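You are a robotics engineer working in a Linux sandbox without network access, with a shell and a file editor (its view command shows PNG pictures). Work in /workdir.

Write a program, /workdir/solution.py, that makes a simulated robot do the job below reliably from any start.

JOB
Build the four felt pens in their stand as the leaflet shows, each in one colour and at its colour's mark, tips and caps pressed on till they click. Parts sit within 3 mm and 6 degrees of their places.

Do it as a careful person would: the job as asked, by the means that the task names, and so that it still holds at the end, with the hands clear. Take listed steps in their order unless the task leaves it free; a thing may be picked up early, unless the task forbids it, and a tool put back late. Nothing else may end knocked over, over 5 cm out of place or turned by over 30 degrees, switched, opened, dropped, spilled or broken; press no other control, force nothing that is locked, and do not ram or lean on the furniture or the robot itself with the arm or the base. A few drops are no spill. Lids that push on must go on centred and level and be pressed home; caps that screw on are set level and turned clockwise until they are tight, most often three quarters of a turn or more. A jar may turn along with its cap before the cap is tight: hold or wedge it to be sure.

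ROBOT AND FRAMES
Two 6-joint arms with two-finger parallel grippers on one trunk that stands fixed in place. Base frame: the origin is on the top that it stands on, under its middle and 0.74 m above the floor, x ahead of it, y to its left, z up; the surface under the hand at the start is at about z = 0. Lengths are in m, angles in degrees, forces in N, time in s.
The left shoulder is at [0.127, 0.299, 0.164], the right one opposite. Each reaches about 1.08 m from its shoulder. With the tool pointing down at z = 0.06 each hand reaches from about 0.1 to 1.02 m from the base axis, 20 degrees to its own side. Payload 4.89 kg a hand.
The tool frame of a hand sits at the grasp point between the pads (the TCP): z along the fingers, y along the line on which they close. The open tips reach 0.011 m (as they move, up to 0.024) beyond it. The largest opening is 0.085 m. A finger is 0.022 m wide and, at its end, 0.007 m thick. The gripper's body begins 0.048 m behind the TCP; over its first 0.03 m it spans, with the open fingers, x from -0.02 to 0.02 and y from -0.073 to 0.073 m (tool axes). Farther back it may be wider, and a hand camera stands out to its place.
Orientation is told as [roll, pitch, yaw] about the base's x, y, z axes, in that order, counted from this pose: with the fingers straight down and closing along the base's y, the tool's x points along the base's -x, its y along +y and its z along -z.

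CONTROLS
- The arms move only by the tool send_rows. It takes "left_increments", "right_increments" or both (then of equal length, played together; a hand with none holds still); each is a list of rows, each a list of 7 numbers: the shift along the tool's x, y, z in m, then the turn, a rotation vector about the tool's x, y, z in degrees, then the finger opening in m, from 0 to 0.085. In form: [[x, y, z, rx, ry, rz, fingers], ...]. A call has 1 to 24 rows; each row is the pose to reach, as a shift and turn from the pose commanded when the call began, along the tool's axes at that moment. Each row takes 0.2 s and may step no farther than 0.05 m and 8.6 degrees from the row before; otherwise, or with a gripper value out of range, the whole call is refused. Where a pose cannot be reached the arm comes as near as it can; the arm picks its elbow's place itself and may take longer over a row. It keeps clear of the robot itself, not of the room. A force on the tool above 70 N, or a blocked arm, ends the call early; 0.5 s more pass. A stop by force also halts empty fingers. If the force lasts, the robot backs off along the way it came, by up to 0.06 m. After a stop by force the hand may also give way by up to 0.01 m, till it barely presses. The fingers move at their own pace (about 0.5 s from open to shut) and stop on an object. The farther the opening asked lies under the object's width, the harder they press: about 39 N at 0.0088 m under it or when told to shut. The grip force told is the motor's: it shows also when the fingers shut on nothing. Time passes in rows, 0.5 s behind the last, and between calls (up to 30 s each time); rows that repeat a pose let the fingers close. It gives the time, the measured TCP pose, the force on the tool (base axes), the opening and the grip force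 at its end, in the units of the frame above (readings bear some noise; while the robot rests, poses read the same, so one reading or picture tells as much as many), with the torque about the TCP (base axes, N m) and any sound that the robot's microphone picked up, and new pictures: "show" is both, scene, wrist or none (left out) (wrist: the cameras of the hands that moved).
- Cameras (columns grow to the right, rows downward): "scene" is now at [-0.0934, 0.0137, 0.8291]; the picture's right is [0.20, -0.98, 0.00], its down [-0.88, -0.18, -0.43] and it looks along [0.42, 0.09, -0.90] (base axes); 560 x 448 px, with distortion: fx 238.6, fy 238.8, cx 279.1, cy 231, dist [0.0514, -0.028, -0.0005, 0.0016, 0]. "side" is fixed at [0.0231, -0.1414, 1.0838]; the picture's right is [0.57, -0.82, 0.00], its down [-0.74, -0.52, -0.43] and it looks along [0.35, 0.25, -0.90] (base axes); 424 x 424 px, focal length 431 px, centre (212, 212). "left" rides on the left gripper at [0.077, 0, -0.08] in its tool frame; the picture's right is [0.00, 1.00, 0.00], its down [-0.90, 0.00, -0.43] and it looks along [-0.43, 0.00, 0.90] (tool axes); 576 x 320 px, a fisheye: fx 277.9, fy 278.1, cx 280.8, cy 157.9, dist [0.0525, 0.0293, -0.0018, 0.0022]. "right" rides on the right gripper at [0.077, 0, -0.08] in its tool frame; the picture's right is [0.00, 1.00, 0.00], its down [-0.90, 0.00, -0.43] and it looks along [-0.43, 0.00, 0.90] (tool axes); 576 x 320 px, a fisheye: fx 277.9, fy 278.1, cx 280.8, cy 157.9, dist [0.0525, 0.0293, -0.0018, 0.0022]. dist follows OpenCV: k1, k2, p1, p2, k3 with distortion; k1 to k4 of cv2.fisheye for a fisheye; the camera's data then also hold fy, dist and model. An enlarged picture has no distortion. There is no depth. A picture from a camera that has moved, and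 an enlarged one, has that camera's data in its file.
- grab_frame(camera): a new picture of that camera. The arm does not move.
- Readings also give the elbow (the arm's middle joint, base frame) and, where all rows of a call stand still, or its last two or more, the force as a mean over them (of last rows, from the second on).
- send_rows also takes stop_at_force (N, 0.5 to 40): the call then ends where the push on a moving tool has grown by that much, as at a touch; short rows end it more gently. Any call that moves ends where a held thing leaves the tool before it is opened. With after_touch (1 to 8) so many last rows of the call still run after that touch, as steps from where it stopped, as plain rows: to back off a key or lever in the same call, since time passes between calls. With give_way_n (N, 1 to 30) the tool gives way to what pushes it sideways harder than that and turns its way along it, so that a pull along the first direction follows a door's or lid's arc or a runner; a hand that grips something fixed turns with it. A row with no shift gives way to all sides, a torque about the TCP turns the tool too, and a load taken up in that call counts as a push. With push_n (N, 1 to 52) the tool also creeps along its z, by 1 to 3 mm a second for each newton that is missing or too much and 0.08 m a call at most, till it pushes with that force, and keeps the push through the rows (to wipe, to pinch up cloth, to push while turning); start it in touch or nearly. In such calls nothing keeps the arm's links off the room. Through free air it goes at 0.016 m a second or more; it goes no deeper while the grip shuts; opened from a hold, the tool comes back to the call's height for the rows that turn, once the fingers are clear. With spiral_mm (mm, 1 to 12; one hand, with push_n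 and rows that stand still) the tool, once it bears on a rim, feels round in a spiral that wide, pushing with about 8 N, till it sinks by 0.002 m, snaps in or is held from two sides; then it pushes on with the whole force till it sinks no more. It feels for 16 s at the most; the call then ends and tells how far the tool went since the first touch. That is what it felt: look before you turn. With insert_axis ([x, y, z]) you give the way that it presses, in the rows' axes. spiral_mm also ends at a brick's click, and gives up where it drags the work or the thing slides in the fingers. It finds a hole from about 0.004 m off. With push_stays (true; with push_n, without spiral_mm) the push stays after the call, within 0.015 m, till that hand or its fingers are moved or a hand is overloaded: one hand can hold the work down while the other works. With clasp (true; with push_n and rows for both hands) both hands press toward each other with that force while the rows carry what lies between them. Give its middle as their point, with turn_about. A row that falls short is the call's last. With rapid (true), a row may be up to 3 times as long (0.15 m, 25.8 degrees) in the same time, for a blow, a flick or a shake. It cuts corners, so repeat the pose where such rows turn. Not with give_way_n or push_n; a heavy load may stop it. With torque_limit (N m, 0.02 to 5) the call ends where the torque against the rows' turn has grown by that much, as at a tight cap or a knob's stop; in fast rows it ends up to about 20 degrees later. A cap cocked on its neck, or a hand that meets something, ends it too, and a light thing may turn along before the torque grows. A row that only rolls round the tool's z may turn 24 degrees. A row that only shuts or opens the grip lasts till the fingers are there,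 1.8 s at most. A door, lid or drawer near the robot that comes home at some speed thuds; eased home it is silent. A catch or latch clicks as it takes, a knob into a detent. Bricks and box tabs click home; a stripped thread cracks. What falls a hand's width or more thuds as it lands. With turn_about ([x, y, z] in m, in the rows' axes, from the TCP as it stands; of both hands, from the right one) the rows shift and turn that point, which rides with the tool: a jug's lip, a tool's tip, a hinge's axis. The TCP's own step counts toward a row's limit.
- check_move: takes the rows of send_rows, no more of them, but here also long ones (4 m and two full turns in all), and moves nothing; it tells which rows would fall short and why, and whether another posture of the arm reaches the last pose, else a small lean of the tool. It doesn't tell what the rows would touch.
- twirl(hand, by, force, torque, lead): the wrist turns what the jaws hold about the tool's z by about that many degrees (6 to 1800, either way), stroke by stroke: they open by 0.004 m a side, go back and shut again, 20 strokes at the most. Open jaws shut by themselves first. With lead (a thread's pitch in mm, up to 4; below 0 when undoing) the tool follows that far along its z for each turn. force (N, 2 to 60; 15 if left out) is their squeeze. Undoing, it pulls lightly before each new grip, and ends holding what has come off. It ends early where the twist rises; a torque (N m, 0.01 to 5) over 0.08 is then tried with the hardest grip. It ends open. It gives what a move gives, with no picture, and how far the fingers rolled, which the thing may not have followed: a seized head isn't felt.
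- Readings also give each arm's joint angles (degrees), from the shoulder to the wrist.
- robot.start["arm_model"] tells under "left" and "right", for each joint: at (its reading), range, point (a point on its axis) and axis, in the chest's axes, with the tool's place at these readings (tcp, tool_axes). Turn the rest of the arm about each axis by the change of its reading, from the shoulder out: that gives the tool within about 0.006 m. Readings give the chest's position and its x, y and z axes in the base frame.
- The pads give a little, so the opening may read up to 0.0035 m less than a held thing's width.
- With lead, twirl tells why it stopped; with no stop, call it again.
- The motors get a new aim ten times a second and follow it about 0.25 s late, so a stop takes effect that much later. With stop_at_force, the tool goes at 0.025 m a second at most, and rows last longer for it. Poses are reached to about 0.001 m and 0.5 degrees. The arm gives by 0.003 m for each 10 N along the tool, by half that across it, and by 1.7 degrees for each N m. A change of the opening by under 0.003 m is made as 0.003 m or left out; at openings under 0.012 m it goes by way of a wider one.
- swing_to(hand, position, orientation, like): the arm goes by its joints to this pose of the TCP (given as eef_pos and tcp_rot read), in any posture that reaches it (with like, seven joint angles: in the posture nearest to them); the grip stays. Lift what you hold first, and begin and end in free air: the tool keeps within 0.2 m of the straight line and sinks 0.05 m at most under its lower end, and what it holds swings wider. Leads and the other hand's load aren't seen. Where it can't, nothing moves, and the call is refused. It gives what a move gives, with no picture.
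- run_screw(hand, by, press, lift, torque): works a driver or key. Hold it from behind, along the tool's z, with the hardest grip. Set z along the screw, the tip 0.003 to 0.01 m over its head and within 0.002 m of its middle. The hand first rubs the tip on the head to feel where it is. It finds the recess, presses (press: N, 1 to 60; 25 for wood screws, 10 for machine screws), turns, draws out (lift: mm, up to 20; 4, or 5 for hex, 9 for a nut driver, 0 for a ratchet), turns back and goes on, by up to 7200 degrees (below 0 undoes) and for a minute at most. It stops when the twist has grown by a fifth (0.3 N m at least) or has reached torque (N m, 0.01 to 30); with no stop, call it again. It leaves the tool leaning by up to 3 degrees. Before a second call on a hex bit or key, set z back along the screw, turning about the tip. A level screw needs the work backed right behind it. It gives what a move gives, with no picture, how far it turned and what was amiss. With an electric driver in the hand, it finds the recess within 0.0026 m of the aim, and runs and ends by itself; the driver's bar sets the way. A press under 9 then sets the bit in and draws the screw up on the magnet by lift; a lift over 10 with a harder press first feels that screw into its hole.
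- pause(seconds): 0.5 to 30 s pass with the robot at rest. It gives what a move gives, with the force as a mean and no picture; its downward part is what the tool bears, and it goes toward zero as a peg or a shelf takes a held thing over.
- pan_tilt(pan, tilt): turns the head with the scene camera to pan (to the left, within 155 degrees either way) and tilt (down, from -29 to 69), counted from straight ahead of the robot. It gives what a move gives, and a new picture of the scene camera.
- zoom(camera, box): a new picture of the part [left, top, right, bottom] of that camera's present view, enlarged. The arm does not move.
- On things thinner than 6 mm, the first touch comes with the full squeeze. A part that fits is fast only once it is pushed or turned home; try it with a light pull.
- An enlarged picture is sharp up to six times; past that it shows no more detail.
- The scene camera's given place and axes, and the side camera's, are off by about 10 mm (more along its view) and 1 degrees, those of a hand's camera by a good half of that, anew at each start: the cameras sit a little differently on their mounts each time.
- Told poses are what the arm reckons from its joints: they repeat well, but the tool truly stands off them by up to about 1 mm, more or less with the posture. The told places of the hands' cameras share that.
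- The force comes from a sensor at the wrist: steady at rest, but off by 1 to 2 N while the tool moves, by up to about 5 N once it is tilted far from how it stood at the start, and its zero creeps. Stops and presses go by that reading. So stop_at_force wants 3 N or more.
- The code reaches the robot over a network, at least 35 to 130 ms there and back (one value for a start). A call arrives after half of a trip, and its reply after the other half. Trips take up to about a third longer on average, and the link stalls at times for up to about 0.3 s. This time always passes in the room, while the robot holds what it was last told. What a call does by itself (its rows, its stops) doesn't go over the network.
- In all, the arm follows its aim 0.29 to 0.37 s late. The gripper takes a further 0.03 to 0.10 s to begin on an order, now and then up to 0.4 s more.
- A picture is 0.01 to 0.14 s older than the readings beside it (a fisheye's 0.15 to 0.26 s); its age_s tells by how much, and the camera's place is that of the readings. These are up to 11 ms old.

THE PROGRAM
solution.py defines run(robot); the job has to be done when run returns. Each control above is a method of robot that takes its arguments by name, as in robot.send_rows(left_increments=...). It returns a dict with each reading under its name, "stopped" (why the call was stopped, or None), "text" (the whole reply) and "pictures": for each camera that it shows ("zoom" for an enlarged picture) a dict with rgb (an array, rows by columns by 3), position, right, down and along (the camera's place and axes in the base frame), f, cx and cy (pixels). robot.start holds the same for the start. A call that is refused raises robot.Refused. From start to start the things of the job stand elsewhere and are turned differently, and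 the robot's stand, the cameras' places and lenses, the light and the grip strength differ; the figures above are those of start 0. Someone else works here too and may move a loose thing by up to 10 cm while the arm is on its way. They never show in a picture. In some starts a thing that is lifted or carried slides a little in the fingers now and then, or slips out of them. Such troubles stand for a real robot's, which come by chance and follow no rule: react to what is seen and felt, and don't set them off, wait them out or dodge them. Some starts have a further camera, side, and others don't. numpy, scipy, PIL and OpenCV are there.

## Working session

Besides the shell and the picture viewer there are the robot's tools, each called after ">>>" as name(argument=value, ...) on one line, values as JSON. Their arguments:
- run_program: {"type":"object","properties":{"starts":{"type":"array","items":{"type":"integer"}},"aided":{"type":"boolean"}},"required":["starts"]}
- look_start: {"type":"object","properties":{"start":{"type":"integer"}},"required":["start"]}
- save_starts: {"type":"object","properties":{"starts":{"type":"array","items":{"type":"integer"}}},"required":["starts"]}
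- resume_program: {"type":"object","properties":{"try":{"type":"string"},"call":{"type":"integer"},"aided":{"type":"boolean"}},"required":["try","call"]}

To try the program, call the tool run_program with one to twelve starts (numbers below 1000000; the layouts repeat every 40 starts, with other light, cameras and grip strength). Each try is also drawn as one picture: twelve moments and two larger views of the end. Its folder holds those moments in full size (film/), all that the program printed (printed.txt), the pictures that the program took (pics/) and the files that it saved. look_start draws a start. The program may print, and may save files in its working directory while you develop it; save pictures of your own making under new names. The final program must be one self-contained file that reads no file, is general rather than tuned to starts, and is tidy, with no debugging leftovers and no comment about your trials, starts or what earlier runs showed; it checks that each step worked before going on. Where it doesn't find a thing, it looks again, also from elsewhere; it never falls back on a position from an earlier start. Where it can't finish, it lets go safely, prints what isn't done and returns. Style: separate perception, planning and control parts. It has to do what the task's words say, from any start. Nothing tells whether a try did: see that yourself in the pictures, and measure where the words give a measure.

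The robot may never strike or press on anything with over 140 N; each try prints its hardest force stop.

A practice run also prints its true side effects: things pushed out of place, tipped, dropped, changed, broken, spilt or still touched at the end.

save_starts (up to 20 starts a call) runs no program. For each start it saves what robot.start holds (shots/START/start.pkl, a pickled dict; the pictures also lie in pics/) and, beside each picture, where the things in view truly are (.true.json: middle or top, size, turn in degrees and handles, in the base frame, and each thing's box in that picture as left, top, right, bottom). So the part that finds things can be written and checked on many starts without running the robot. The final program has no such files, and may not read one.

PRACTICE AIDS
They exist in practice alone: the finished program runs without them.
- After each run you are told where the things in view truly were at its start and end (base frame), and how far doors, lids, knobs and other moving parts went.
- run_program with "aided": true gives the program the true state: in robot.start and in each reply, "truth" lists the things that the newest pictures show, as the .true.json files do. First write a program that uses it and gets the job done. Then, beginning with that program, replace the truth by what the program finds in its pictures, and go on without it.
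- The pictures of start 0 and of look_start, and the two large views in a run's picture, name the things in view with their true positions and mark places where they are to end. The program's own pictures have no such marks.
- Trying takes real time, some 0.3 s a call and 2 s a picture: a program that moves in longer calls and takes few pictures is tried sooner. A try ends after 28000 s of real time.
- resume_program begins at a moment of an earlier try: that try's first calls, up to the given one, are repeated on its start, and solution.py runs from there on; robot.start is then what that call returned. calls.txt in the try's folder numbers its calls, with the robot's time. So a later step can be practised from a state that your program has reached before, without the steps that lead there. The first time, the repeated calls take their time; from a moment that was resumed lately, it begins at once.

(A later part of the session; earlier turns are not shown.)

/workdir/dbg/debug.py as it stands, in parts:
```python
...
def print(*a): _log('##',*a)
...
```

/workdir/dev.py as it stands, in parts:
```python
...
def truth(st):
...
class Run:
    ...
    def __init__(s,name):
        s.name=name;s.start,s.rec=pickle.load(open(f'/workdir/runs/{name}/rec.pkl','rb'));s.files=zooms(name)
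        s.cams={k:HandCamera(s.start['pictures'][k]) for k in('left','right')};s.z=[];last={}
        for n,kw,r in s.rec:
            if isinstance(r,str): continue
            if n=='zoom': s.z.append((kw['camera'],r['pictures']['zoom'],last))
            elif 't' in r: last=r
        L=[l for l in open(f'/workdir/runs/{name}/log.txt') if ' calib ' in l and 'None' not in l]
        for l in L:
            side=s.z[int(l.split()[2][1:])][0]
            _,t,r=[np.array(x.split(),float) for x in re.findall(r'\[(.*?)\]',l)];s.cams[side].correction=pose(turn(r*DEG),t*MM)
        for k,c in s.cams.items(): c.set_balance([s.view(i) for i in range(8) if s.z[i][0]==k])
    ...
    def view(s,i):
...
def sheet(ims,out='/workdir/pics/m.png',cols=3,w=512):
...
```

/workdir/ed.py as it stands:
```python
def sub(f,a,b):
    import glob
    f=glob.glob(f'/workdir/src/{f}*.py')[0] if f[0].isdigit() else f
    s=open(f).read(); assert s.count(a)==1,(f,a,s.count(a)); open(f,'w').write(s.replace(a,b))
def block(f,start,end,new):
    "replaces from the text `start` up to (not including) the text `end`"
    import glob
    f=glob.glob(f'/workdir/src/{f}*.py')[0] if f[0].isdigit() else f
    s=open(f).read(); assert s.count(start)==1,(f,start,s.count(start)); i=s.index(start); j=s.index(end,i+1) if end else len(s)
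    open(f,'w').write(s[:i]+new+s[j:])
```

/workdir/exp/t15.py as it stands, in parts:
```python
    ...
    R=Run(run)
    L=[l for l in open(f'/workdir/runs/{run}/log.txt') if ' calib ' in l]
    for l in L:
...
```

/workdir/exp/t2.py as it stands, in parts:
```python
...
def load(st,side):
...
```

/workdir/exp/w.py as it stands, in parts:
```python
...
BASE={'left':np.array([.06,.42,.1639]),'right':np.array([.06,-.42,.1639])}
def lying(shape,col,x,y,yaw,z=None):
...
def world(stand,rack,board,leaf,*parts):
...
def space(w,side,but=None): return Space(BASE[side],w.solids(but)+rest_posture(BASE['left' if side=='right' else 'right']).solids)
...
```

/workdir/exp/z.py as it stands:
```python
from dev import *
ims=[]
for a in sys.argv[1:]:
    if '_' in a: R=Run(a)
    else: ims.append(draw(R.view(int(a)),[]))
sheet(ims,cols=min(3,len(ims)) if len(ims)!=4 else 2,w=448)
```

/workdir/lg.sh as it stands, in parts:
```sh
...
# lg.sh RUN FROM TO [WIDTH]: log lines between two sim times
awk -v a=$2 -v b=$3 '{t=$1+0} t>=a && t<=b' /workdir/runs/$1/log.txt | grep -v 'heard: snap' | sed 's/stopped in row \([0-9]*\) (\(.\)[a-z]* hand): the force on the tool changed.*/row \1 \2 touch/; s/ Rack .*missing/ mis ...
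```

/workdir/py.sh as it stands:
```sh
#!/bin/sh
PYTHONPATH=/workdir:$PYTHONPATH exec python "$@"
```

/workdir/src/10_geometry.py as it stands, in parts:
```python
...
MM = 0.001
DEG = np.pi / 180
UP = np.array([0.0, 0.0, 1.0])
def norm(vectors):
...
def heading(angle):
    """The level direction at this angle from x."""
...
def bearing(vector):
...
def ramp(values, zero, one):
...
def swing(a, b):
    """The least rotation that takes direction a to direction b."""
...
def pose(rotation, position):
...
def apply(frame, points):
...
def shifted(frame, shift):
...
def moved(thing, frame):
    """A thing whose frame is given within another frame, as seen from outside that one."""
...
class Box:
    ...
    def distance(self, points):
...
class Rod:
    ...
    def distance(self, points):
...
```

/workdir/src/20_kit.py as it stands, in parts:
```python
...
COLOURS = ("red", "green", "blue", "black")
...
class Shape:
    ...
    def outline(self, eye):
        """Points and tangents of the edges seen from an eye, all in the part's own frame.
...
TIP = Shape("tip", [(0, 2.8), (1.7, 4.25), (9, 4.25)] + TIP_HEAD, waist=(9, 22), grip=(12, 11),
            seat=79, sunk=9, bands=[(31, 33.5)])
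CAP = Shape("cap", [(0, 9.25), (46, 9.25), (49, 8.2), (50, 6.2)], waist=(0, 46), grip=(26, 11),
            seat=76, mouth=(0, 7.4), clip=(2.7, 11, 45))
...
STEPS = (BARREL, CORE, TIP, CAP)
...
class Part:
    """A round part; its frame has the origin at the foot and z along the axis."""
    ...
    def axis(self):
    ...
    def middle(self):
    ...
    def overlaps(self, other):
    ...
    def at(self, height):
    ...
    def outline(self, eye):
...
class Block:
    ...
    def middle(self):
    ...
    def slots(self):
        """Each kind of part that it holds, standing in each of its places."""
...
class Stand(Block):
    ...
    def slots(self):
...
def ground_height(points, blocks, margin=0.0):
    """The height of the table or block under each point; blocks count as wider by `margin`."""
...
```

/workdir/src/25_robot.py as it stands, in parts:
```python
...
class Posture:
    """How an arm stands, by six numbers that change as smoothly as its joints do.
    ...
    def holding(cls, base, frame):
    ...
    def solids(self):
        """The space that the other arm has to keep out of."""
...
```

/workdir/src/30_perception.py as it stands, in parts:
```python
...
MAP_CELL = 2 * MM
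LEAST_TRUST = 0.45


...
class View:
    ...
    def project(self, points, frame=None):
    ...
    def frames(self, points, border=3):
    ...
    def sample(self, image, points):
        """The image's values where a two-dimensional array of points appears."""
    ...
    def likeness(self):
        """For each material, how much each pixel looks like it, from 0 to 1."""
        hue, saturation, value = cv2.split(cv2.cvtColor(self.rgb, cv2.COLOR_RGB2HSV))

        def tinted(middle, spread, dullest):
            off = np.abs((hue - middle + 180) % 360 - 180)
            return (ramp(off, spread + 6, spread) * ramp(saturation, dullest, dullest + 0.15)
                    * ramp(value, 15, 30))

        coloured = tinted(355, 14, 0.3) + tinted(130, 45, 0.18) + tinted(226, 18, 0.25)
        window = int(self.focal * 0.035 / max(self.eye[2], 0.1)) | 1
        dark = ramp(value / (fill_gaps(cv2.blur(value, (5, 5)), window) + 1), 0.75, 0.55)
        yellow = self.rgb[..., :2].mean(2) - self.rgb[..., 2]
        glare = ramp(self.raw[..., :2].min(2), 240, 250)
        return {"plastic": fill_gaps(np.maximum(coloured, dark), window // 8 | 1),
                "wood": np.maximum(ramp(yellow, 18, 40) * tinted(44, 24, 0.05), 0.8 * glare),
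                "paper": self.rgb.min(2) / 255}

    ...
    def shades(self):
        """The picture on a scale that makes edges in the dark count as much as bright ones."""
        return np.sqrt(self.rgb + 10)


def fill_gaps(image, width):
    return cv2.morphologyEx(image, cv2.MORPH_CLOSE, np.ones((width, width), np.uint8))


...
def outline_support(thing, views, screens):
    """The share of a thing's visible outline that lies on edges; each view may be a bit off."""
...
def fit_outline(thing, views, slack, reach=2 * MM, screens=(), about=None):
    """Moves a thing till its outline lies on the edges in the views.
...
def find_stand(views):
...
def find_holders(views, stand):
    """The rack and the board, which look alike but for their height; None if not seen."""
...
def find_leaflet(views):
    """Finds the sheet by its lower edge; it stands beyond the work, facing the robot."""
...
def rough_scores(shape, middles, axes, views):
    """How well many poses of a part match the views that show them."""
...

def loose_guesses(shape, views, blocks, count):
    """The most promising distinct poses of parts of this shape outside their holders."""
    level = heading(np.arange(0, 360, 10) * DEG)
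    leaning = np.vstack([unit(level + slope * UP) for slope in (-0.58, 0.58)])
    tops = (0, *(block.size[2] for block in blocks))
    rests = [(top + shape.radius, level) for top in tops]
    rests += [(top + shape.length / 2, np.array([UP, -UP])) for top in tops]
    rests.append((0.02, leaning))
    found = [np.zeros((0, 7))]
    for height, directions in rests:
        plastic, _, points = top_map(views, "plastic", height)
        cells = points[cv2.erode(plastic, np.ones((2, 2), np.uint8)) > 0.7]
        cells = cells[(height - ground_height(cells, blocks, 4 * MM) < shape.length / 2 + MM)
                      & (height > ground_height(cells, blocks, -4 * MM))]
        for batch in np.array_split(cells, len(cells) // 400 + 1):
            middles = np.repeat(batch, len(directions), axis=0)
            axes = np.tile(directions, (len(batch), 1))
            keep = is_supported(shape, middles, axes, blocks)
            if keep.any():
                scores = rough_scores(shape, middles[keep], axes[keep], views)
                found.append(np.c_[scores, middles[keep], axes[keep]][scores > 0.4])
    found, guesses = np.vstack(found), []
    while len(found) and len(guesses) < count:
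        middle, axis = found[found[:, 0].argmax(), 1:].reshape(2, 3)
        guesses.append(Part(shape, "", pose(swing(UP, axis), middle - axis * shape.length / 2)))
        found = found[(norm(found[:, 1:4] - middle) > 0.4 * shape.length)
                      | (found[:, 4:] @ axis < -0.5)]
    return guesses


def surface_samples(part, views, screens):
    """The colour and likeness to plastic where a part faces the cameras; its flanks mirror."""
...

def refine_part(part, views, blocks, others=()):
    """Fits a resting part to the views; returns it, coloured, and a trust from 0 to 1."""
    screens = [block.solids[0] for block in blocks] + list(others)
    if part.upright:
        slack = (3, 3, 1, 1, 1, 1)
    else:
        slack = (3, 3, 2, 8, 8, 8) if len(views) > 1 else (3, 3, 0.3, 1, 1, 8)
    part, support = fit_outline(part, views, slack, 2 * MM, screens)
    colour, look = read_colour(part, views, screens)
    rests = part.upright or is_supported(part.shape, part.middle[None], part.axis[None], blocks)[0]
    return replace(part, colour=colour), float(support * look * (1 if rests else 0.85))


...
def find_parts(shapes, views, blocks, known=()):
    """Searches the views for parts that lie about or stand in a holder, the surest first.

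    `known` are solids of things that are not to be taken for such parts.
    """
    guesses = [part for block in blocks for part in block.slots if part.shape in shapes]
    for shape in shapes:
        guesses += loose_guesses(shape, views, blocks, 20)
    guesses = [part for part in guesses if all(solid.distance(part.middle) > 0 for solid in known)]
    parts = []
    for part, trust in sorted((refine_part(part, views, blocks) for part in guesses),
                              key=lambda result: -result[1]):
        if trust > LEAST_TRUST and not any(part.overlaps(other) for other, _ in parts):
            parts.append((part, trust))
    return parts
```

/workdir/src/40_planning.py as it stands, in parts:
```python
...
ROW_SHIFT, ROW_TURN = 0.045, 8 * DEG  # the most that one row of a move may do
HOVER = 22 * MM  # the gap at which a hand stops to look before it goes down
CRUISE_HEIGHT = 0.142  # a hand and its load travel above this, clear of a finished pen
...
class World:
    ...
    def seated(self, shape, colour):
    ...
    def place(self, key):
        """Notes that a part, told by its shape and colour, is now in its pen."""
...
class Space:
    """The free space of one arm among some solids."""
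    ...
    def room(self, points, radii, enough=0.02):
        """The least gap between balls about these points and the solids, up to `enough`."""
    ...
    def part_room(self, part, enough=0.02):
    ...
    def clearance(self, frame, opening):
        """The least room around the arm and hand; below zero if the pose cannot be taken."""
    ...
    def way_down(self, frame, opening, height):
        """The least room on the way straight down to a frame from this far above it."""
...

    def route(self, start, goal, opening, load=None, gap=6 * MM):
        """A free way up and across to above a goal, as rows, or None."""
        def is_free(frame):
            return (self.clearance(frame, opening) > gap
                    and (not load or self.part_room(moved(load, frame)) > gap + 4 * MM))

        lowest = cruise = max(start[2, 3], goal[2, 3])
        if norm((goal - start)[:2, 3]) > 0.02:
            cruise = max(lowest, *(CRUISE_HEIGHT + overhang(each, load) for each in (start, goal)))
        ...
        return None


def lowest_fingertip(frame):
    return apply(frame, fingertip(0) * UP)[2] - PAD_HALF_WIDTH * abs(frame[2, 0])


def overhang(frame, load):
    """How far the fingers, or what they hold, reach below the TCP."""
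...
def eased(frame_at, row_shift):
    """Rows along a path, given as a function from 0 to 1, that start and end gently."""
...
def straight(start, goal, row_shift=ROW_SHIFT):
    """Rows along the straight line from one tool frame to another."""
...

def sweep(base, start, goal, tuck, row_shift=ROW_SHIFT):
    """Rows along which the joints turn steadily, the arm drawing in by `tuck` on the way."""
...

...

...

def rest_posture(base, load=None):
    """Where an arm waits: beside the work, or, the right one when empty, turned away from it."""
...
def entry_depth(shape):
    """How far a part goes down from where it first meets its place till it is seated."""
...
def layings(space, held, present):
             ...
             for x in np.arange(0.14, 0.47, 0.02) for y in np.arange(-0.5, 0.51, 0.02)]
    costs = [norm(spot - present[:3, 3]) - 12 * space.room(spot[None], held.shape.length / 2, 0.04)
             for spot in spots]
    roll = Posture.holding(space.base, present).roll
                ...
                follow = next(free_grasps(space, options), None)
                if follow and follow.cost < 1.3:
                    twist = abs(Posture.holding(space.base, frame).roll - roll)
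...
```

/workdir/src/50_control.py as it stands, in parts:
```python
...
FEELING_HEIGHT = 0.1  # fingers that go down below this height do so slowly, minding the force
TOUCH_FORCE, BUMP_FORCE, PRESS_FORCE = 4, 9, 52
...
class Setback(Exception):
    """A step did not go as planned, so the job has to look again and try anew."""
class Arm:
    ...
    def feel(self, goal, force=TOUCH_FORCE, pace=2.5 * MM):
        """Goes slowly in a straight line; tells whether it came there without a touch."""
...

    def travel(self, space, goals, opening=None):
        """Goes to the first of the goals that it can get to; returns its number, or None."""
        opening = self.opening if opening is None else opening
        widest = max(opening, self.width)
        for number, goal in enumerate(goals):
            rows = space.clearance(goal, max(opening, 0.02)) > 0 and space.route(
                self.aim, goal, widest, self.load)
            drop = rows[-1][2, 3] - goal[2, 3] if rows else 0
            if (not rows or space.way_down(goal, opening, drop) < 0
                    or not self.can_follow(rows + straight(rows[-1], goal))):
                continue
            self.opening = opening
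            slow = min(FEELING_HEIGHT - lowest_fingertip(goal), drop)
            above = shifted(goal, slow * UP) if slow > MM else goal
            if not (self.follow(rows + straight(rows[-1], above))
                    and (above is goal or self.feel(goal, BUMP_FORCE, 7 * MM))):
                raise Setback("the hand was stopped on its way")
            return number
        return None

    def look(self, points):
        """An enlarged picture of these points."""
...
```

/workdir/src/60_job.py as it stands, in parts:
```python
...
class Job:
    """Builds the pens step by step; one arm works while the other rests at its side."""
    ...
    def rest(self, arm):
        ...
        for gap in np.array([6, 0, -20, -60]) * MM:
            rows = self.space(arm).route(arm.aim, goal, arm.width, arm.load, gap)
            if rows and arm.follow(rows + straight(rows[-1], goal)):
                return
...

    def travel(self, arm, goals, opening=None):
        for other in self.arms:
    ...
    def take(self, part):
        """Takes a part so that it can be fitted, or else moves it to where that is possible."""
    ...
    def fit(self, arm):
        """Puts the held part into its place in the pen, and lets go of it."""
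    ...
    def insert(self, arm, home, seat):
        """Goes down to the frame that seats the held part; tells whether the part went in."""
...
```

```bash
cd /workdir && cat > exp/edit9.py <<'E'
import sys; sys.path.insert(0,'/workdir')
from ed import *
block('40','''    def route(self''','def lowest_fingertip','''    def routes(self, start, goal, openings, load=None, gap=6 * MM):
        """Free ways up and across to above a goal, as rows; `openings` are those at both ends."""
        def is_free(frame):
            return (self.clearance(frame, max(openings)) > gap
                    and (not load or self.part_room(moved(load, frame)) > gap + 4 * MM))

        if self.clearance(goal, openings[1]) < min(gap, 0):
            return
        lowest = cruise = max(start[2, 3], goal[2, 3])
        if norm((goal - start)[:2, 3]) > 0.02:
            cruise = max(lowest, *(CRUISE_HEIGHT + overhang(each, load) for each in (start, goal)))
        for height in [*cruise + np.array([0, 0.02, 0.05, 0.09, 0.14]),
                       *np.arange(lowest, cruise - 0.01, 0.025)[::-1]]:
            first, last = (shifted(frame, (height - frame[2, 3]) * UP) for frame in (start, goal))
            if not (is_free(first) and is_free(last)
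                    and self.way_down(goal, openings[1], height - goal[2, 3]) > min(gap, 0)):
                continue
            for tuck, arch in ((0, 0), (0.07, 0), (0.15, 0), (-0.05, 0.05), (0, 0.12)):
                if all(map(is_free, sweep(self.base, first, last, tuck, arch, 0.025))):
                    yield straight(start, first) + sweep(self.base, first, last, tuck, arch)
                    break


''')
block('40','def sweep','def rest_posture','''def sweep(base, start, goal, tuck, arch, row_shift=ROW_SHIFT):
    """Rows along which the joints turn steadily; midway the arm is drawn in and raised."""
    first, last = (Posture.holding(base, frame).values for frame in (start, goal))
    bulge = np.array([0, -tuck, arch, 0, 0, 0])
    return eased(lambda share: Posture(base, first + share * (last - first)
                                       + bulge * np.sin(np.pi * share)).frame, row_shift)


''')
sub('40','''                if follow and follow.cost < 1.3:''','''                if (follow and follow.cost < 1.3
                        and space.way_down(follow.frame, follow.opening, 0.2) > 0):''')
sub('40','''    costs = [norm(spot - present[:3, 3]) - 12 * space.room(spot[None], held.shape.length / 2, 0.04)
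             for spot in spots]''','''    costs = [norm(spot - present[:3, 3]) + 0.3 * ramp(norm((spot - space.base)[:2]), 0.36, 0.25)
             - 12 * space.room(spot[None], held.shape.length / 2, 0.04) for spot in spots]''')
sub('60','''            rows = self.space(arm).route(arm.aim, goal, arm.width, arm.load, gap)
''','''            routes = self.space(arm).routes(arm.aim, goal, [arm.width] * 2, arm.load, gap)
            rows = next(routes, None)
''')
block('50','''    def travel''','''    def look''','''    def travel(self, space, goals, opening=None):
        """Goes to the first of the goals that it can get to; returns its number, or None."""
        openings = self.width, self.width if opening is None else opening
        for number, goal in enumerate(goals):
            for rows in space.routes(self.aim, goal, openings, self.load):
                if self.can_follow(rows + straight(rows[-1], goal)):
                    self.opening = self.opening if opening is None else opening
                    self.arrive(rows, goal)
                    return number
        return None

    def arrive(self, rows, goal):
        """Follows a route and goes down to its goal, near the table slowly."""
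        slow = min(FEELING_HEIGHT - lowest_fingertip(goal), rows[-1][2, 3] - goal[2, 3])
        above = shifted(goal, slow * UP) if slow > MM else goal
        if not (self.follow(rows + straight(rows[-1], above))
                and (above is goal or self.feel(goal, BUMP_FORCE, 7 * MM))):
            raise Setback("the hand was stopped on its way")

''')
E
python exp/edit9.py
cat > exp/mock.py <<'E'
"planner test on random layouts with a purely kinematic arm: mock.py SEED0 SEED1"
import sys;sys.path.insert(0,'/workdir/exp')
from w import *
class MArm(Arm):
    def __init__(s,side): s.side=side;s.base=BASE[side];s.aim=rest_posture(s.base).frame;s.opening=.085;s.load=None;s.clicks=0;s.w=None
    frame=property(lambda s:s.aim);force=property(lambda s:np.zeros(3))
    width=property(lambda s:s.opening or s.w or 0)
    def can_follow(s,fr): return all(Posture.holding(s.base,f).ease>-.003 for f in fr)
    def follow(s,fr,**k):
        s.aim=fr[-1];return True
    def settle(s): pass
    def sound_out(s,f,F): s.aim=f;return 0
    def press(s,floor,u): s.aim=shifted(s.aim,(floor+MM-s.aim[2,3])*UP)
class MJob(Job):
    def __init__(s,w): s.arms=[MArm(k) for k in BASE];s.arm=s.arms[0];s.world=w;s.ev=[];s.lost={};s.mistakes=[]
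    def confirm(s,a,p): return np.zeros(3)
    def pick(s,a,p,gs):
        def tap():
            for g in gs: a.w=g.width;yield g
        r=Job.pick(s,a,p,tap())
        if r: s.ev.append(a.side[0].upper()+('e' if a.w>.04 else ''))
        return r
    def lay_down(s,a): Job.lay_down(s,a);s.ev.append('lay')
    def roll(s,a,p):
        a.w=0;r=Job.roll(s,a,p)
        if r: s.ev.append('roll')
        return r
    def line_up(s,a): return shifted(a.aim,-(entry_depth(a.load.shape)+HOVER)*UP),s.world.seated(*a.load.key)
def layout(seed):
    g=np.random.default_rng(seed);bx=g.choice([315,315,315,265]);by=g.choice([-155,-205,-255])
    while 1:
        w=world((bx-20+g.uniform(-40,40),by+285+g.uniform(-50,50),g.uniform(-180,180)),(bx-10,by+530,90),(bx,by,-90),(bx+200,by+260+g.uniform(-60,60),g.uniform(-6,6)))
        rim=apply(w.stand.frame,w.stand.outline(UP)[0])*[1,1,0]
        if min(b.solids[0].distance(rim).min() for b in (w.rack,w.board,w.leaflet))>.02: break
    w.holes=dict(zip(COLOURS,g.permutation(4)))
    for shape in (TIP,CAP):
        for k,c in enumerate(g.permutation(COLOURS)):
            c=str(c);home=(w.board.holes if shape is TIP else w.board.pegs)[k]
            while 1:
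                if g.random()<.05: p=Part(shape,c,pose(np.eye(3),home-shape.sunk*UP));ok=all(s.distance(p.middle)>.012 for q in w.loose.values() for s in q.solids)
                else:
                    xy=home*1e3+([g.uniform(-100,-38),g.uniform(-30,30),0] if shape is TIP else [g.uniform(-40,85),g.uniform(-35,35),0])
                    p=lying(shape,c,*xy[:2],g.uniform(-180,180),1e3*(shape.radius+ground_height(xy*MM,w.blocks)))
                    ok=Space(BASE['left'],w.solids()).part_room(moved(p,pose(np.eye(3),2*MM*UP)))>0 and norm((p.middle-BASE['right'])[:2])>.15
                if ok: break
            w.loose[p.key]=p
    return w
if __name__=='__main__':
  for seed in range(int(sys.argv[1]),int(sys.argv[2])):
    w=layout(seed);j=MJob(w);t0=time.time();out=[]
    for shape in (TIP,CAP):
        todo=list(COLOURS);again=True
        while todo:
            c=todo.pop(0);j.ev=[];p=w.loose[shape,c]
            try:
                for n in range(5):
                    j.take(w.loose[shape,c])
                    for a in j.arms:
                        if a.load: j.fit(a)
                    if shape in w.built[c]: break
                else: raise Setback('loop')
                out.append(''.join(j.ev))
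            except Setback as e:
                if again and todo and not any(a.load for a in j.arms): todo.append(c);again=False;out.append('later');continue
                out.append(f"FAIL({''.join(j.ev)} {e} {p.middle*1e3} {bearing(p.axis)/DEG:.0f} board {w.board.middle[:2]*1e3})");w.place(p.key)
                for a in j.arms: a.load=None
    print(seed,f'{time.time()-t0:.0f}s',*out,flush=True)
E
export OMP_NUM_THREADS=1; (timeout 560 ./py.sh exp/mock.py 0 12 > /tmp/m1 2>&1 &  timeout 560 ./py.sh exp/mock.py 12 24 > /tmp/m2 2>&1; wait); cat /tmp/m1 /tmp/m2
```

```text
0 6s R RlayR R R L R R R
1 6s R R R L R R R L
2 8s R RlayR RlayL R R R L R
3 11s L L R L RlayL later RelayR R RlayR
4 12s RlayR rollrollrollLlayR R R R R R R
5 10s L R R rollLlayR L R RlayR R
6 7s R L R R R R L RlayR
7 7s R R R LlayL R R R R
8 7s RlayR rollR L L R R R R
9 12s R rollR rollR R L RlayR R RlayR
10 8s RlayR R rollR R RelayR R R R
11 9s later R R LlayR RlayR R R R R
12 9s rollLlayR R R R R R RlayL R
13 11s R rollRlayR R LlayL R RlayR RelayR L
14 7s rollR R L R R R R R
15 7s L R later R FAIL( there is no room to take the blue tip [ 181.8 -335.4    6.7] 120 board [ 265. -255.]) R R R R
16 9s RlayR L RlayR RlayR R R R R
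17 9s R L L R R RlayR L RelayR
18 12s later L R RlayR rollR L R R L
19 8s L R RlayR rollR R R R L
20 5s R R R R R R R R
21 9s RlayR L RlayR R RlayR R R R
22 9s L RlayR R R R later RelayR R L
23 8s LlayR R RlayR R R R R R
```

```bash
cd /workdir; export OMP_NUM_THREADS=1; (timeout 1500 ./py.sh exp/mock.py 24 130 > /tmp/m1 2>&1 &) ; cat > exp/t22.py <<'E'
from dev import *
ims=[]
for run,xy in (('019_start0',(226,-283)),('019_start5',(234,-286)),('019_start12',(255,-332)),('019_start10',(321,-382)),('019_start7',(428,-256))):
    R=Run(run);V=[R.view(i) for i in range(4,8)];m=np.array([*xy,7])*MM
    v=min(V,key=lambda v:norm(v.eye-m));c=v.project(m).astype(int)
    a=np.pad(v.raw[...,::-1],((60,60),(60,60),(0,0)))[c[1]:c[1]+120,c[0]:c[0]+120];b=np.pad(v.likeness['plastic'],60)[c[1]:c[1]+120,c[0]:c[0]+120]
    print(run,v.rgb[c[1],c[0]],cv2.cvtColor(v.rgb,cv2.COLOR_RGB2HSV)[c[1],c[0]]*[1,100,1],[bool(u.frames(m)) for u in V],v.camera.balance*100)
    ims.append(cv2.resize(np.vstack([a,np.dstack([b*255]*3)]).clip(0,255).astype(np.uint8),None,fx=2.5,fy=2.5))
sheet(ims,cols=5,w=300)
E
./py.sh exp/t22.py; grep -h -m1 stock runs/019*/log.txt | sed 's/.*missing//'
```

```text
019_start0 [ 67.8 111.8  86.3] [145.2  39.3 111.8] [True, True, True, False] [ 97.1 101.2 101.9]
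019_start5 [ 62.  101.2  77.7] [144.   38.7 101.2] [True, True, True, False] [100.9 100.   99. ]
019_start12 [119.6 158.1 134.6] [143.4  24.4 158.1] [True, True, True, False] [ 94.5  98.6 107.7]
019_start10 [159.6 181.9 167.4] [140.9  12.3 181.9] [True, True, False, False] [101.8 100.2  98. ]
019_start7 [156.4 188.8 175.5] [155.5  17.2 188.8] [True, True, True, False] [100.  101.6  98.4]
 ['green tip']
 ['black barrel', 'green tip']
 ['green tip']
 []
 ['green tip']
 ['green cap']
```

View /workdir/pics/m.png

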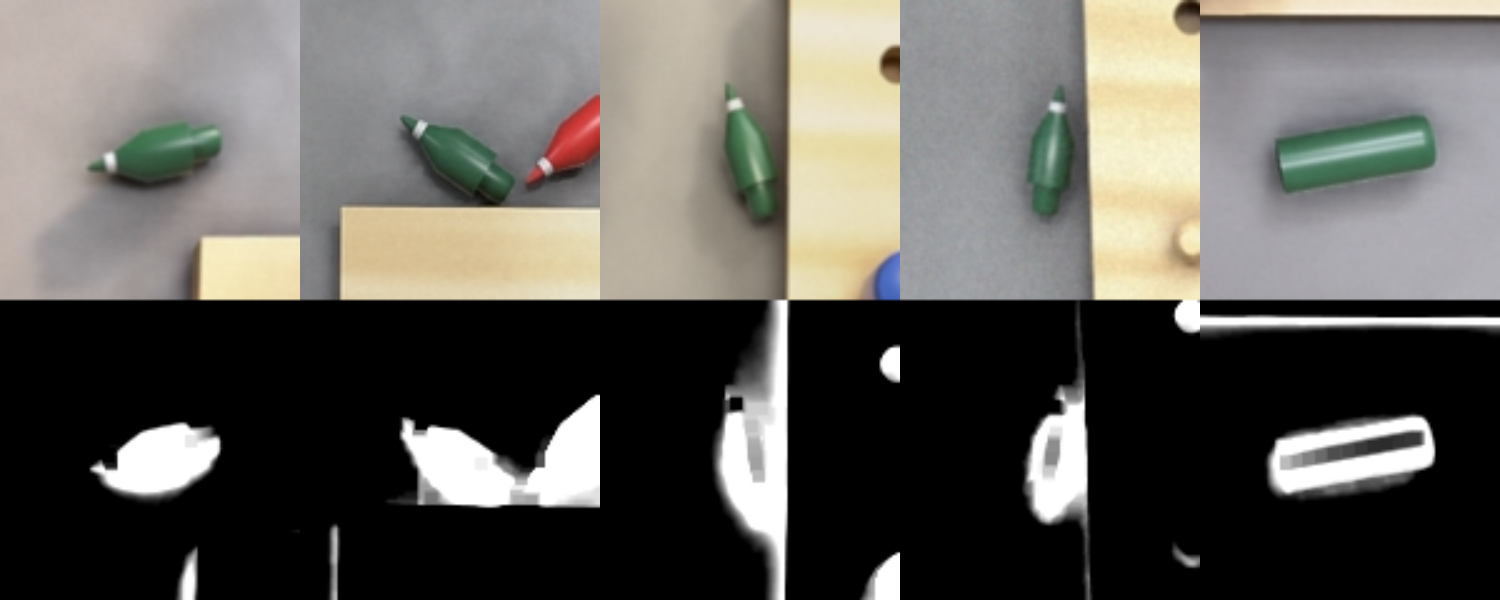

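```bash
cd /workdir && ./py.sh exp/z.py 019_start0 4 5 6 019_start10 0 1 2
```

```text
(no output)
```

View /workdir/pics/m.png

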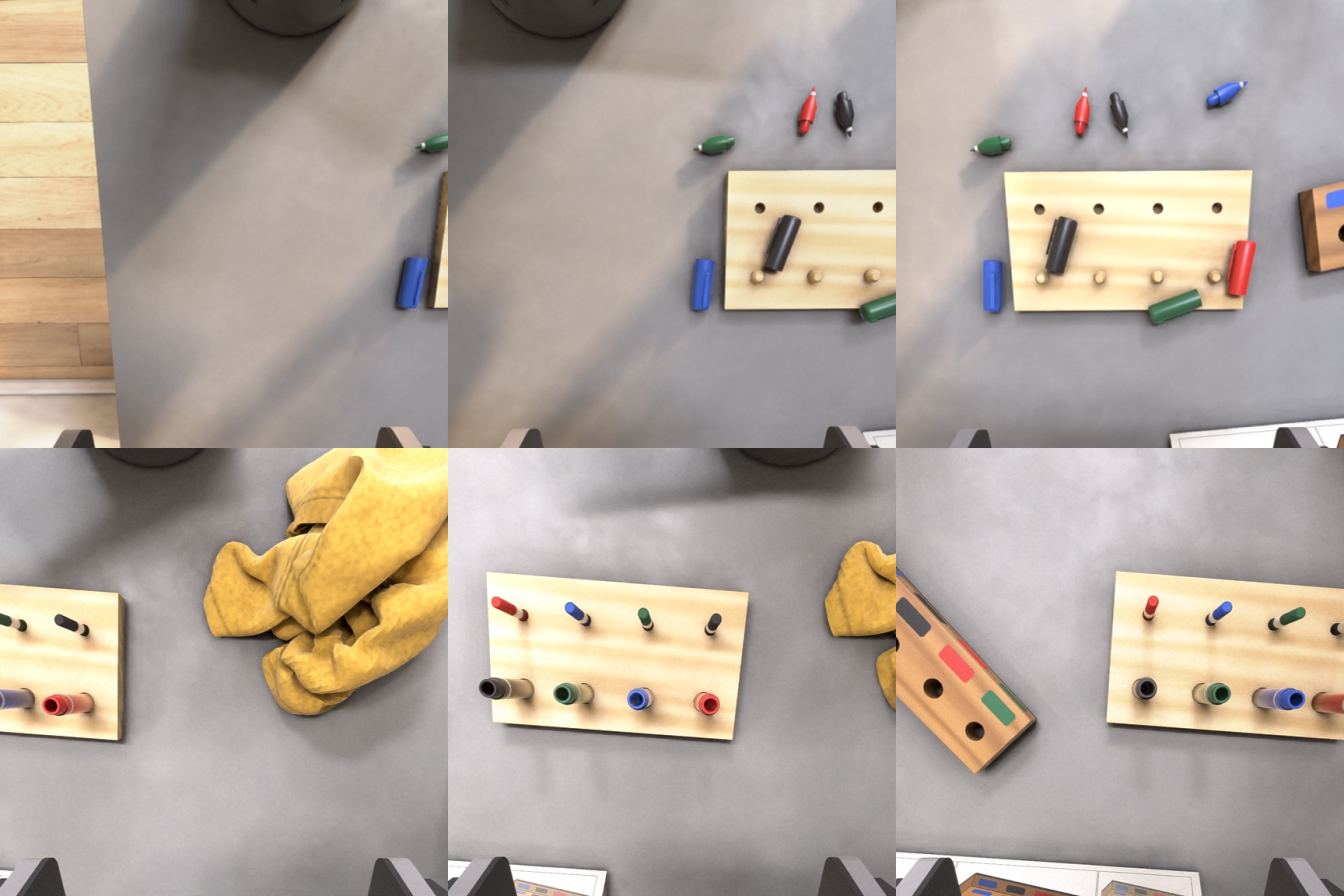

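```bash
cd /workdir && cat > exp/t23.py <<'E'
from dev import *
for run,xy,sh in (('019_start0',(226,-283),TIP),('019_start5',(234,-286),TIP),('019_start12',(255,-332),TIP),('019_start10',(321,-382),TIP),('019_start7',(428,-256),CAP)):
    R=Run(run);V=[R.view(i) for i in range(8)];m=np.array([*xy,7])*MM
    stand=find_stand(V);B=[stand,*find_holders(V,stand)];t0=time.time()
    G=loose_guesses(sh,V[4:],B,150);print(run,len(G),time.time()-t0)
    for k,g in enumerate(G):
        if norm(g.middle-m)<.01 or k==19:
            p,t=refine_part(g,V[4:],B);print('  ',k,g.middle*1e3,g.axis,round(rough_scores(sh,g.middle[None],g.axis[None],V[4:])[0],2),p,round(t,2))
    if '10' in run:
        for s in B[1].slots[:8]:
            p,t=refine_part(s,V[:4],B);rgb,pl=surface_samples(p,V[:4],[]);print(p,round(t,2),round(outline_support(p,V[:4],[B[1].solids[0]]),2),np.median(rgb,0),pl.mean())
E
./py.sh exp/t23.py
```

```text
019_start0 95 2.7907843589782715
   19 [ 323.3 -226.3   22.7] [ 1.  -0.2  0. ] 0.61 black tip 0.35
   32 [ 229.3 -286.3    6.7] [-0. -1.  0.] 0.54 green tip 0.43
019_start5 70 2.9091529846191406
   19 [ 417.7 -104.3    6.7] [ 1.  -0.2  0. ] 0.59 red tip 0.41
   22 [ 235.7 -286.3    6.7] [-0.6 -0.8  0. ] 0.57 green tip 0.56
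   25 [ 239.7 -282.3    6.7] [0.5 0.9 0. ] 0.56 green tip 0.5
019_start12 86 2.7088065147399902
   19 [ 175.7 -204.1   19.5] [0. 0. 1.] 0.61 red tip 0.36
   22 [ 255.7 -334.1    6.7] [-0.9 -0.3  0. ] 0.59 green tip 0.76
   26 [ 263.7 -332.1    6.7] [0.9 0.3 0. ] 0.58 green tip 0.39
019_start10 62 2.65639066696167
   19 [ 418.1 -132.4   19.5] [0. 0. 1.] 0.55 red tip 0.4
   27 [ 322.1 -384.4    6.7] [-1.   0.2  0. ] 0.51 green tip 0.48
   32 [ 328.1 -384.4    6.7] [ 1.  -0.2  0. ] 0.5 green tip 0.53
black barrel 0.73 0.73 [101.8  91.7  80.3] 0.9893961309090905
green barrel 0.79 0.79 [ 89.9 117.   89.9] 0.9860456702501877
blue barrel 0.79 0.79 [100.9 101.2 148.5] 0.9185138768093153
red barrel 0.72 0.72 [189.9  81.9  70.9] 0.8651601731084114
black barrel 0.0 0.1 [244.9 229.  198.8] 0.2151416467589348
black barrel 0.0 0.06 [242.8 227.8 194.4] 0.22752243343469067
black barrel 0.03 0.1 [211.6 197.8 148.1] 0.34565810523310897
black barrel 0.01 0.08 [242.1 215.2 164.1] 0.2928795622208634
019_start7 17 2.3651235103607178
   15 [ 432.9 -256.     9.3] [0. 1. 0.] 0.4 green cap 0.59
```

```bash
cd /workdir && grep -m2 seen runs/019_start10/log.txt; cat > exp/edit10.py <<'E'
import sys; sys.path.insert(0,'/workdir')
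from ed import *
sub('30',"tinted(130, 45, 0.18)","tinted(135, 35, 0.08)")
sub('30',"window // 8 | 1","window // 5 | 1")
E
python exp/edit10.py; ./py.sh exp/t23.py | grep -v barrel; grep -c . /tmp/m1; grep -o "FAIL([^)]*)" /tmp/m1
```

```text
140s c98 z21   seen gre-cap:0.90 gre-ink:0.86 blu-ink:0.86 red-ink:0.83 blu-tip:0.82 bla-ink:0.82 blu-bar:0.80 gre-bar:0.78 bla-bar:0.73 red-bar:0.71 red-cap:0.60
140s c98 z21   seen red-cap:0.88 gre-cap:0.87 red-tip:0.86 bla-cap:0.82 blu-tip:0.81 red-ink:0.75 blu-cap:0.74 bla-tip:0.72 bla-cap:0.54
019_start0 97 2.8808841705322266
   17 [ 229.3 -284.3    6.7] [-0. -1.  0.] 0.65 green tip 0.49
   19 [ 297.3 -218.3   35.5] [0. 0. 1.] 0.62 black tip 0.42
   24 [ 225.3 -280.3    6.7] [-0.3  0.9  0. ] 0.58 green tip 0.48
019_start5 73 3.303280830383301
   19 [ 311.7 -248.3   22.7] [-0.9 -0.3  0. ] 0.61 black tip 0.4
   20 [ 233.7 -286.3    6.7] [-0.5 -0.9  0. ] 0.61 green tip 0.8
   24 [ 239.7 -282.3    6.7] [0.5 0.9 0. ] 0.58 green tip 0.5
019_start12 90 3.0877811908721924
   16 [ 259.7 -332.1    6.7] [0.9 0.3 0. ] 0.63 green tip 0.51
   19 [181.7  47.9  49.5] [0. 0. 1.] 0.63 black tip 0.18
   21 [ 255.7 -334.1    6.7] [-1.  -0.2  0. ] 0.62 green tip 0.47
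019_start10 66 2.7103774547576904
   8 [ 320.1 -382.4    6.7] [-1.   0.2  0. ] 0.62 green tip 0.78
   19 [ 284.1 -226.4   35.5] [0. 0. 1.] 0.56 black tip 0.14
   28 [ 328.1 -384.4    6.7] [ 1.  -0.2  0. ] 0.52 green tip 0.53
019_start7 19 2.6729886531829834
   1 [ 428.9 -258.     9.3] [ 0.2 -1.   0. ] 0.78 green cap 0.8
   4 [ 428.9 -258.     9.3] [-0.2  1.   0. ] 0.71 green cap 0.54
18
FAIL( there is no room to take the black tip [ 283.  -177.    26.5] 0 board [ 315. -205.])
FAIL( there is no room to take the red tip [ 283.  -283.    26.5] 0 board [ 315. -255.])
```

```bash
cd /workdir && cat > exp/edit11.py <<'E'
import sys; sys.path.insert(0,'/workdir')
from ed import *
sub('30','''        return {"plastic": fill_gaps(''','''        return {"dye": coloured, "plastic": fill_gaps(''')
block('30','''        """The picture on a scale that makes''','def fill_gaps','''        """The picture on a scale on which dark or dull-coloured things stand out as well."""
        return np.dstack([np.sqrt(self.rgb + 10), 3 * self.likeness["dye"]])


''')
block('30','''    guesses = [part for block in blocks for part in block.slots''',None,'''    sightings = []

    def try_out(guesses, count):
        taken = [*known, *(solid for part, trust in sightings if trust > FULL_TRUST
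                           for solid in part.solids)]
        for guess in itertools.islice((each for each in guesses if all(
                solid.distance(each.middle) > 0 for solid in taken)), count):
            part, trust = refine_part(guess, views, blocks)
            if 0.7 * LEAST_TRUST < trust < FULL_TRUST:
                part, trust = max((part, trust), refine_part(part, views, blocks, 3.5 * MM),
                                  key=lambda sighting: sighting[1])
            sightings.append((part, trust))
            taken += part.solids if trust > FULL_TRUST else []

    try_out([part for block in blocks for part in block.slots if part.shape in shapes], None)
    for shape in sorted(shapes, key=lambda each: -each.radius):
        try_out(loose_guesses(shape, views, blocks), 20)
    parts = []
    for part, trust in sorted(sightings, key=lambda sighting: -sighting[1]):
        if trust > LEAST_TRUST and not any(part.overlaps(other) for other, _ in parts):
            parts.append((part, trust))
    return parts


''')
sub('30',"LEAST_TRUST = 0.45\n","LEAST_TRUST, FULL_TRUST = 0.45, 0.82\n")
sub('30',"def loose_guesses(shape, views, blocks, count):","def loose_guesses(shape, views, blocks):")
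sub('30','''    found, guesses = np.vstack(found), []
    while len(found) and len(guesses) < count:''','''    found = np.vstack(found)
    while len(found):''')
sub('30','''        guesses.append(Part(shape, "", pose(swing(UP, axis), middle - axis * shape.length / 2)))''','''        yield Part(shape, "", pose(swing(UP, axis), middle - axis * shape.length / 2))''')
sub('30','''                      | (found[:, 4:] @ axis < -0.5)]
    return guesses
''','''                      | (found[:, 4:] @ axis < -0.5)]
''')
sub('30','''"""The most promising distinct poses of parts of this shape outside their holders."""''','''"""Distinct poses of parts of this shape outside their holders, the most promising first."""''')
sub('30',"def refine_part(part, views, blocks, others=()):","def refine_part(part, views, blocks, reach=2 * MM):")
sub('30',"[block.solids[0] for block in blocks] + list(others)","[block.solids[0] for block in blocks]")
sub('30',"fit_outline(part, views, slack, 2 * MM, screens)","fit_outline(part, views, slack, reach, screens)")
E
python exp/edit11.py; cat > exp/bench.py <<'E'
"survey benchmark: bench.py RUN..."
from dev import *
for run in sys.argv[1:]:
    R=Run(run);V=[R.view(i) for i in range(8)];t0=time.time()
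    stand=find_stand(V);B=[stand,*find_holders(V,stand)];lf=find_leaflet(V)
    T=truth(int(run.split('start')[1]));out=[];ims=[]
    for W,sg in ((V[:4],1),(V[4:],-1)):
        for p,t in find_parts(STEPS,W,B,stand.prints+lf.solids):
            if p.middle[1]*sg<-.06: continue
            d=min(norm(p.middle-x['centre']) for x in T if p.shape.name in x['name'])
            out.append((STEPS.index(p.shape),f"{'' if d<.003 else '?' if d<.012 else '!'}{p.colour[::2][:2]}{'^' if p.upright else ''}{t*100:.0f}"))
    print(run,f'{time.time()-t0:.0f}s',*[STEPS[k].name[:3]+': '+' '.join(o for i,o in out if i==k) for k in range(4)],flush=True)
E
OMP_NUM_THREADS=1 ./py.sh exp/bench.py 019_start{0,2,5,7,10,12}
```

```text
019_start0 42s bar: bu^87 rd^85 ba^80 ge^77 ink: bu^84 ge^83 ba^82 rd^82 tip: !ba^45 ba86 rd86 bu85 ge81 cap: rd98 !bu97 rd95 ba91 ge87
019_start2 41s bar: bu^89 rd^85 ba^80 ge^78 ink: ge^89 bu^83 ba^83 rd^83 tip: rd89 ge88 ba88 bu86 !bu49 cap: !ba^45 ge89 !bu88 rd85 ba^83
019_start5 32s bar: rd^78 ba^74 bu^73 ge^73 ink: rd^86 bu^84 ge^84 ba^81 tip: rd89 ge80 bu^79 ba78 cap: !bu95 rd95 ba95 ge91
019_start7 27s bar: rd^74 ge^70 ba^69 bu^67 ink: bu^85 ge^84 rd^84 ba^83 tip: ge94 bu88 rd88 ba70 cap: !ba49 !bu91 rd^88 ba^88 ge84
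019_start10 28s bar: bu^80 ge^79 ba^73 rd^72 ink: ge^86 bu^85 rd^82 ba^82 tip: rd86 bu81 ge78 ba^71 cap: rd88 ge82 ?ba80 !bu75
019_start12 31s bar: rd^73 ge^72 bu^72 ba^68 !ba54 ink: ba^83 rd^80 !bu^80 !ge^77 !ba46 !ba58 tip: rd88 ba^82 ge76 bu^71 cap: ba^94 ge88 bu^85 rd82
```

```bash
cd /workdir && cat > exp/t24.py <<'E'
from dev import *
for run in sys.argv[1:]:
    R=Run(run);o=[]
    for l in open(f'runs/{run}/log.txt'):
        if '  clip ' not in l: continue
        z=int(l.split()[2][1:]);m=np.array(re.findall(r'\[(.*?)\]',l)[0].split(),float)*MM;view=R.view(z)
        cap=Part(CAP,'',pose(np.eye(3),m-.025*UP))
        angles = np.arange(360) * DEG
        radii = CAP.radius + np.linspace(0.35, 0.75, 4)[:, None, None] * CAP.clip
        ring = view.sample(view.shades, cap.at(0.9 * CAP.length) + radii * heading(angles)).mean(0)
        mo=lambda a,b: np.mean([np.roll(ring, -k, axis=0) for k in range(a, b + 1)], axis=0)
        h,b,a=mo(-9,9),mo(-19,-11),mo(11,19);s=norm(h-b)+norm(h-a)-norm(b-a);k=s.argmax()
        o.append(f"{l.split()[5][::2][:2]}{float(l.split()[4].replace('None','999')):.0f}:{s.max():.1f}/{np.roll(s,-k)[35:-35].max():.1f}")
    print(run,*o)
E
OMP_NUM_THREADS=1 ./py.sh exp/t24.py 019_start{0,2,5,7,10,12}; grep -c . /tmp/m1; grep -o "FAIL([^)]*)" /tmp/m1; grep -h "  gap" runs/019*/log.txt | awk '{print $5}' | tr -d '[]' | sort -n | tr '\n' ' '; echo; grep -h "  press" runs/019*/log.txt | awk '{m=0; for(i=8;i<=NF;i++){split($i,a,"/"); if(a[2]+0>m)m=a[2]+0}; printf "%s:%d ", $5, m-$7}'
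```

```text
019_start0 rd-178:6.4/1.0 rd-34:6.2/1.0 rd-0:7.3/3.3 rd0:6.2/1.2 bu-70:10.2/0.7 bu-1:10.0/1.9 bu-1:9.0/0.8 ba3:8.1/1.7 ba1:8.7/2.5 ba2:6.8/0.6
019_start2 rd999:4.5/0.6 rd172:5.4/1.9 rd999:4.2/1.7 rd32:4.6/0.4 rd-2:5.6/0.5 rd-0:7.3/0.4 ge100:8.4/0.8 ge-0:6.2/0.7 ge0:7.0/0.4 bu-175:10.9/1.7 bu-34:12.0/1.4 bu-0:10.2/0.5 bu-0:11.3/0.4 ba110:7.2/2.0 ba-0:4.0/0.4 ba-0:4.5/0.4
019_start5 rd74:6.6/0.8 rd2:5.5/0.3 rd2:5.6/0.2 bu-165:10.6/1.6 bu-24:10.9/1.5 bu-0:10.1/0.7 bu-1:9.9/0.6 ba131:10.4/2.4 ba-2:3.0/0.7 ba-1:3.2/0.5
019_start7 rd164:8.4/1.4 rd999:4.3/1.7 rd24:6.6/1.0 rd-0:9.3/2.5 rd-0:7.1/1.3 bu178:11.0/2.2 bu40:8.2/0.3 bu0:10.4/2.2 bu0:10.9/1.9 ba179:12.3/2.5 ba40:2.2/0.2 ba1:8.6/2.2 ba1:9.0/1.0
019_start10 ge-115:9.9/1.9 ge1:8.7/1.1 ge1:8.4/1.6 ba-162:9.5/1.6 ba-21:4.6/1.1 ba1:8.1/1.3 ba2:6.9/1.3
019_start12 rd4:8.4/2.0 rd143:3.6/2.2 rd-142:5.8/2.5 rd-1:6.4/1.0 rd147:3.7/2.8 rd-142:5.8/2.5 rd-1:6.6/0.9 bu155:9.1/0.5 bu16:7.0/1.6 bu0:7.8/1.3 bu-0:7.3/2.1 ba141:3.2/0.7 ba2:4.1/1.9 ba2:4.0/2.0
47
FAIL( there is no room to take the black tip [ 283.  -177.    26.5] 0 board [ 315. -205.])
FAIL( there is no room to take the red tip [ 283.  -283.    26.5] 0 board [ 315. -255.])
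FAIL( the left arm cannot get out of the way [ 209.9 -238.4    6.7] 77 board [ 315. -255.])
FAIL( the left arm cannot get out of the way [ 195.  -276.4    6.7] -158 board [ 315. -255.])
FAIL( the left arm cannot get out of the way [ 220.  -420.     6.7] 60 board [ 315. -255.])
FAIL( the left arm cannot get out of the way [ 318.8 -307.8   25.3] -5 board [ 315. -255.])
FAIL( the left arm cannot get out of the way [ 363.6 -216.6   25.3] 131 board [ 315. -255.])
FAIL( the left arm cannot get out of the way [ 419.8 -136.4    9.3] 126 board [ 315. -255.])
FAIL( the left arm cannot get out of the way [ 427.8 -316.9    9.3] 47 board [ 315. -255.])
FAIL( there is no room to take the black tip [ 283.  -183.    26.5] 0 board [ 315. -155.])
FAIL( there is no room to take the red tip [ 189.4 -340.8    6.7] 75 board [ 265. -255.])
-5.5 -4.8 -4.7 -1.3 -0.9 -0.8 -0.8 -0.8 -0.7 -0.6 -0.5 -0.4 -0.4 -0.4 -0.4 -0.3 -0.3 -0.3 -0.3 -0.3 -0.3 -0.2 -0.2 -0.2 -0.2 -0.2 -0.2 -0.2 -0.1 -0.1 -0.0 -0.0 -0.0 0.0 0.0 0.0 0.1 0.1 0.1 0.1 0.1 0.1 0.2 0.2 0.2 0.2 0.2 0.2 0.3 0.3 0.4 0.4 0.4 0.5 0.5 0.7 0.8 0.9 0.9 1.0 1.0 1.1 1.2 1.3 1.3 1.3 1.5 1.5 1.7 1.7 1.8 2.0 2.2 2.4 
1:15 1:21 1:12 1:25 1:22 1:24 1:19 1:13 1:17 1:13 1:18 1:23 1:16 1:16 1:21 1:21 1:20 1:21 1:18 1:11 1:25 1:10 1:24 1:18 0:23 1:25 1:11 1:20 1:12 1:11 1:23 1:26 1:16 1:24 1:16 1:21 1:24 
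```

```bash
cd /workdir && grep -B4 -A12 -h "held thing left" runs/019*/log.txt | grep -v "seen\|last fits" | sed 's/ Rack .*missing/ missing/' | cut -c1-150; grep -h "  held" runs/019*/log.txt | awk '{s=$0; gsub(/[\[\]]/," ",s); split(s,a," "); if (a[5]<0.7 || a[7]^2+a[8]^2+a[9]^2>2.5 || a[12]^2>4) print}'
```

```text
754s c448 z61 insert True red tip off [-0.4 -0.3 -0.0] F [-1.1 -0.7 0.3]
769s c457 z62   stop: stopped in row 5 (right hand): the force on the tool changed by as much as was asked; the commanded pose now l
770s c458 z62   gap [1.8] F [-1.2 0.2 1.1] stand 0.90 [1.1 0.3 0.9]
783s c468 z62   heard: snap
788s c472 z62   stop: stopped in row 2 (right hand): the held thing left the tool; the commanded pose is now the measured one
790s c474 z62   stop: stopped in row 2 (right hand): the held thing left the tool; the commanded pose is now the measured one
791s c475 z62   press 1 zero 0.0 5.7/4 5.2/8 4.7/10 4.3/12 3.6/15 3.6/15 3.2/19 3.2/22 3.0/25 -0.4/20 -0.2/12 0.1/3 0.1/3 0.5/2 0.8/0
793s c476 z62 DONE red tip 1
810s c487 z64 inspect green tip [234.1 -285.0 5.9] yaw -122 pitch -0.4 moved [-0.0 0.4 -1.1]
810s c487 z64 pick False right green tip w [84.7] None
810s c487 z64 pick False left green tip w [0.0] None
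810s c487 z64 pick False right green tip w [84.7] None
810s c487 z64 pick False left green tip w [0.0] None
810s c487 z64 roll False green tip
821s c489 z64 roll False green tip
821s c489 z64 ## Looking again, since there is no room to take the green tip.
1362s c858 z119   held 0.90 foot [0.6 -1.8 -1.2] tilt [0.2 0.7 -0.2]
233s c137 z26   held 0.81 foot [1.5 -1.2 -1.2] tilt [0.0 -0.2 0.0]
510s c318 z57   held 0.84 foot [1.7 -0.7 -0.6] tilt [-0.5 0.3 -0.0]
552s c345 z60   held 0.81 foot [1.9 -0.6 -0.2] tilt [-0.2 0.5 -0.0]
3503s c2108 z406   held 0.85 foot [1.5 1.0 -1.2] tilt [-0.1 0.8 0.1]
3653s c2201 z417   held 0.93 foot [1.9 0.3 -1.4] tilt [0.1 1.3 -0.1]
192s c110 z23   held 0.88 foot [1.7 -0.8 -1.7] tilt [-0.0 0.2 0.0]
395s c246 z39   held 0.96 foot [-1.1 -1.0 -1.1] tilt [-0.1 -0.3 -0.0]
446s c275 z42   held 0.89 foot [-0.3 -2.1 -0.1] tilt [0.4 -0.1 -0.2]
551s c335 z48   held 0.87 foot [-0.6 -1.4 -0.5] tilt [0.6 -0.1 -0.2]
198s c111 z23   held 0.72 foot [1.0 -0.6 -1.2] tilt [0.3 -0.2 0.0]
242s c139 z26   held 0.75 foot [1.6 0.3 -1.9] tilt [0.0 -0.0 0.0]
361s c216 z36   held 0.71 foot [1.2 0.5 -1.9] tilt [0.1 -0.2 -0.0]
2117s c1223 z197   held 0.95 foot [0.8 0.9 -1.1] tilt [-0.0 1.2 0.0]
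2441s c1414 z225   held 0.96 foot [1.3 0.8 -1.3] tilt [-0.1 1.4 0.1]
227s c136 z26   held 0.78 foot [2.0 -0.3 -2.2] tilt [0.2 -0.0 -0.0]
266s c162 z29   held 0.83 foot [1.5 0.3 -1.3] tilt [0.3 -0.2 0.0]
327s c206 z35   held 0.70 foot [0.3 0.3 -2.4] tilt [-0.1 -0.1 -0.0]
334s c212 z36   held 0.77 foot [2.0 -0.2 -3.2] tilt [0.7 5.6 0.0]
528s c343 z52   held 0.86 foot [-0.7 1.8 0.6] tilt [-1.2 -0.3 0.5]
2200s c1398 z235   held 0.87 foot [1.4 -1.4 -0.3] tilt [0.1 1.1 -0.1]
```

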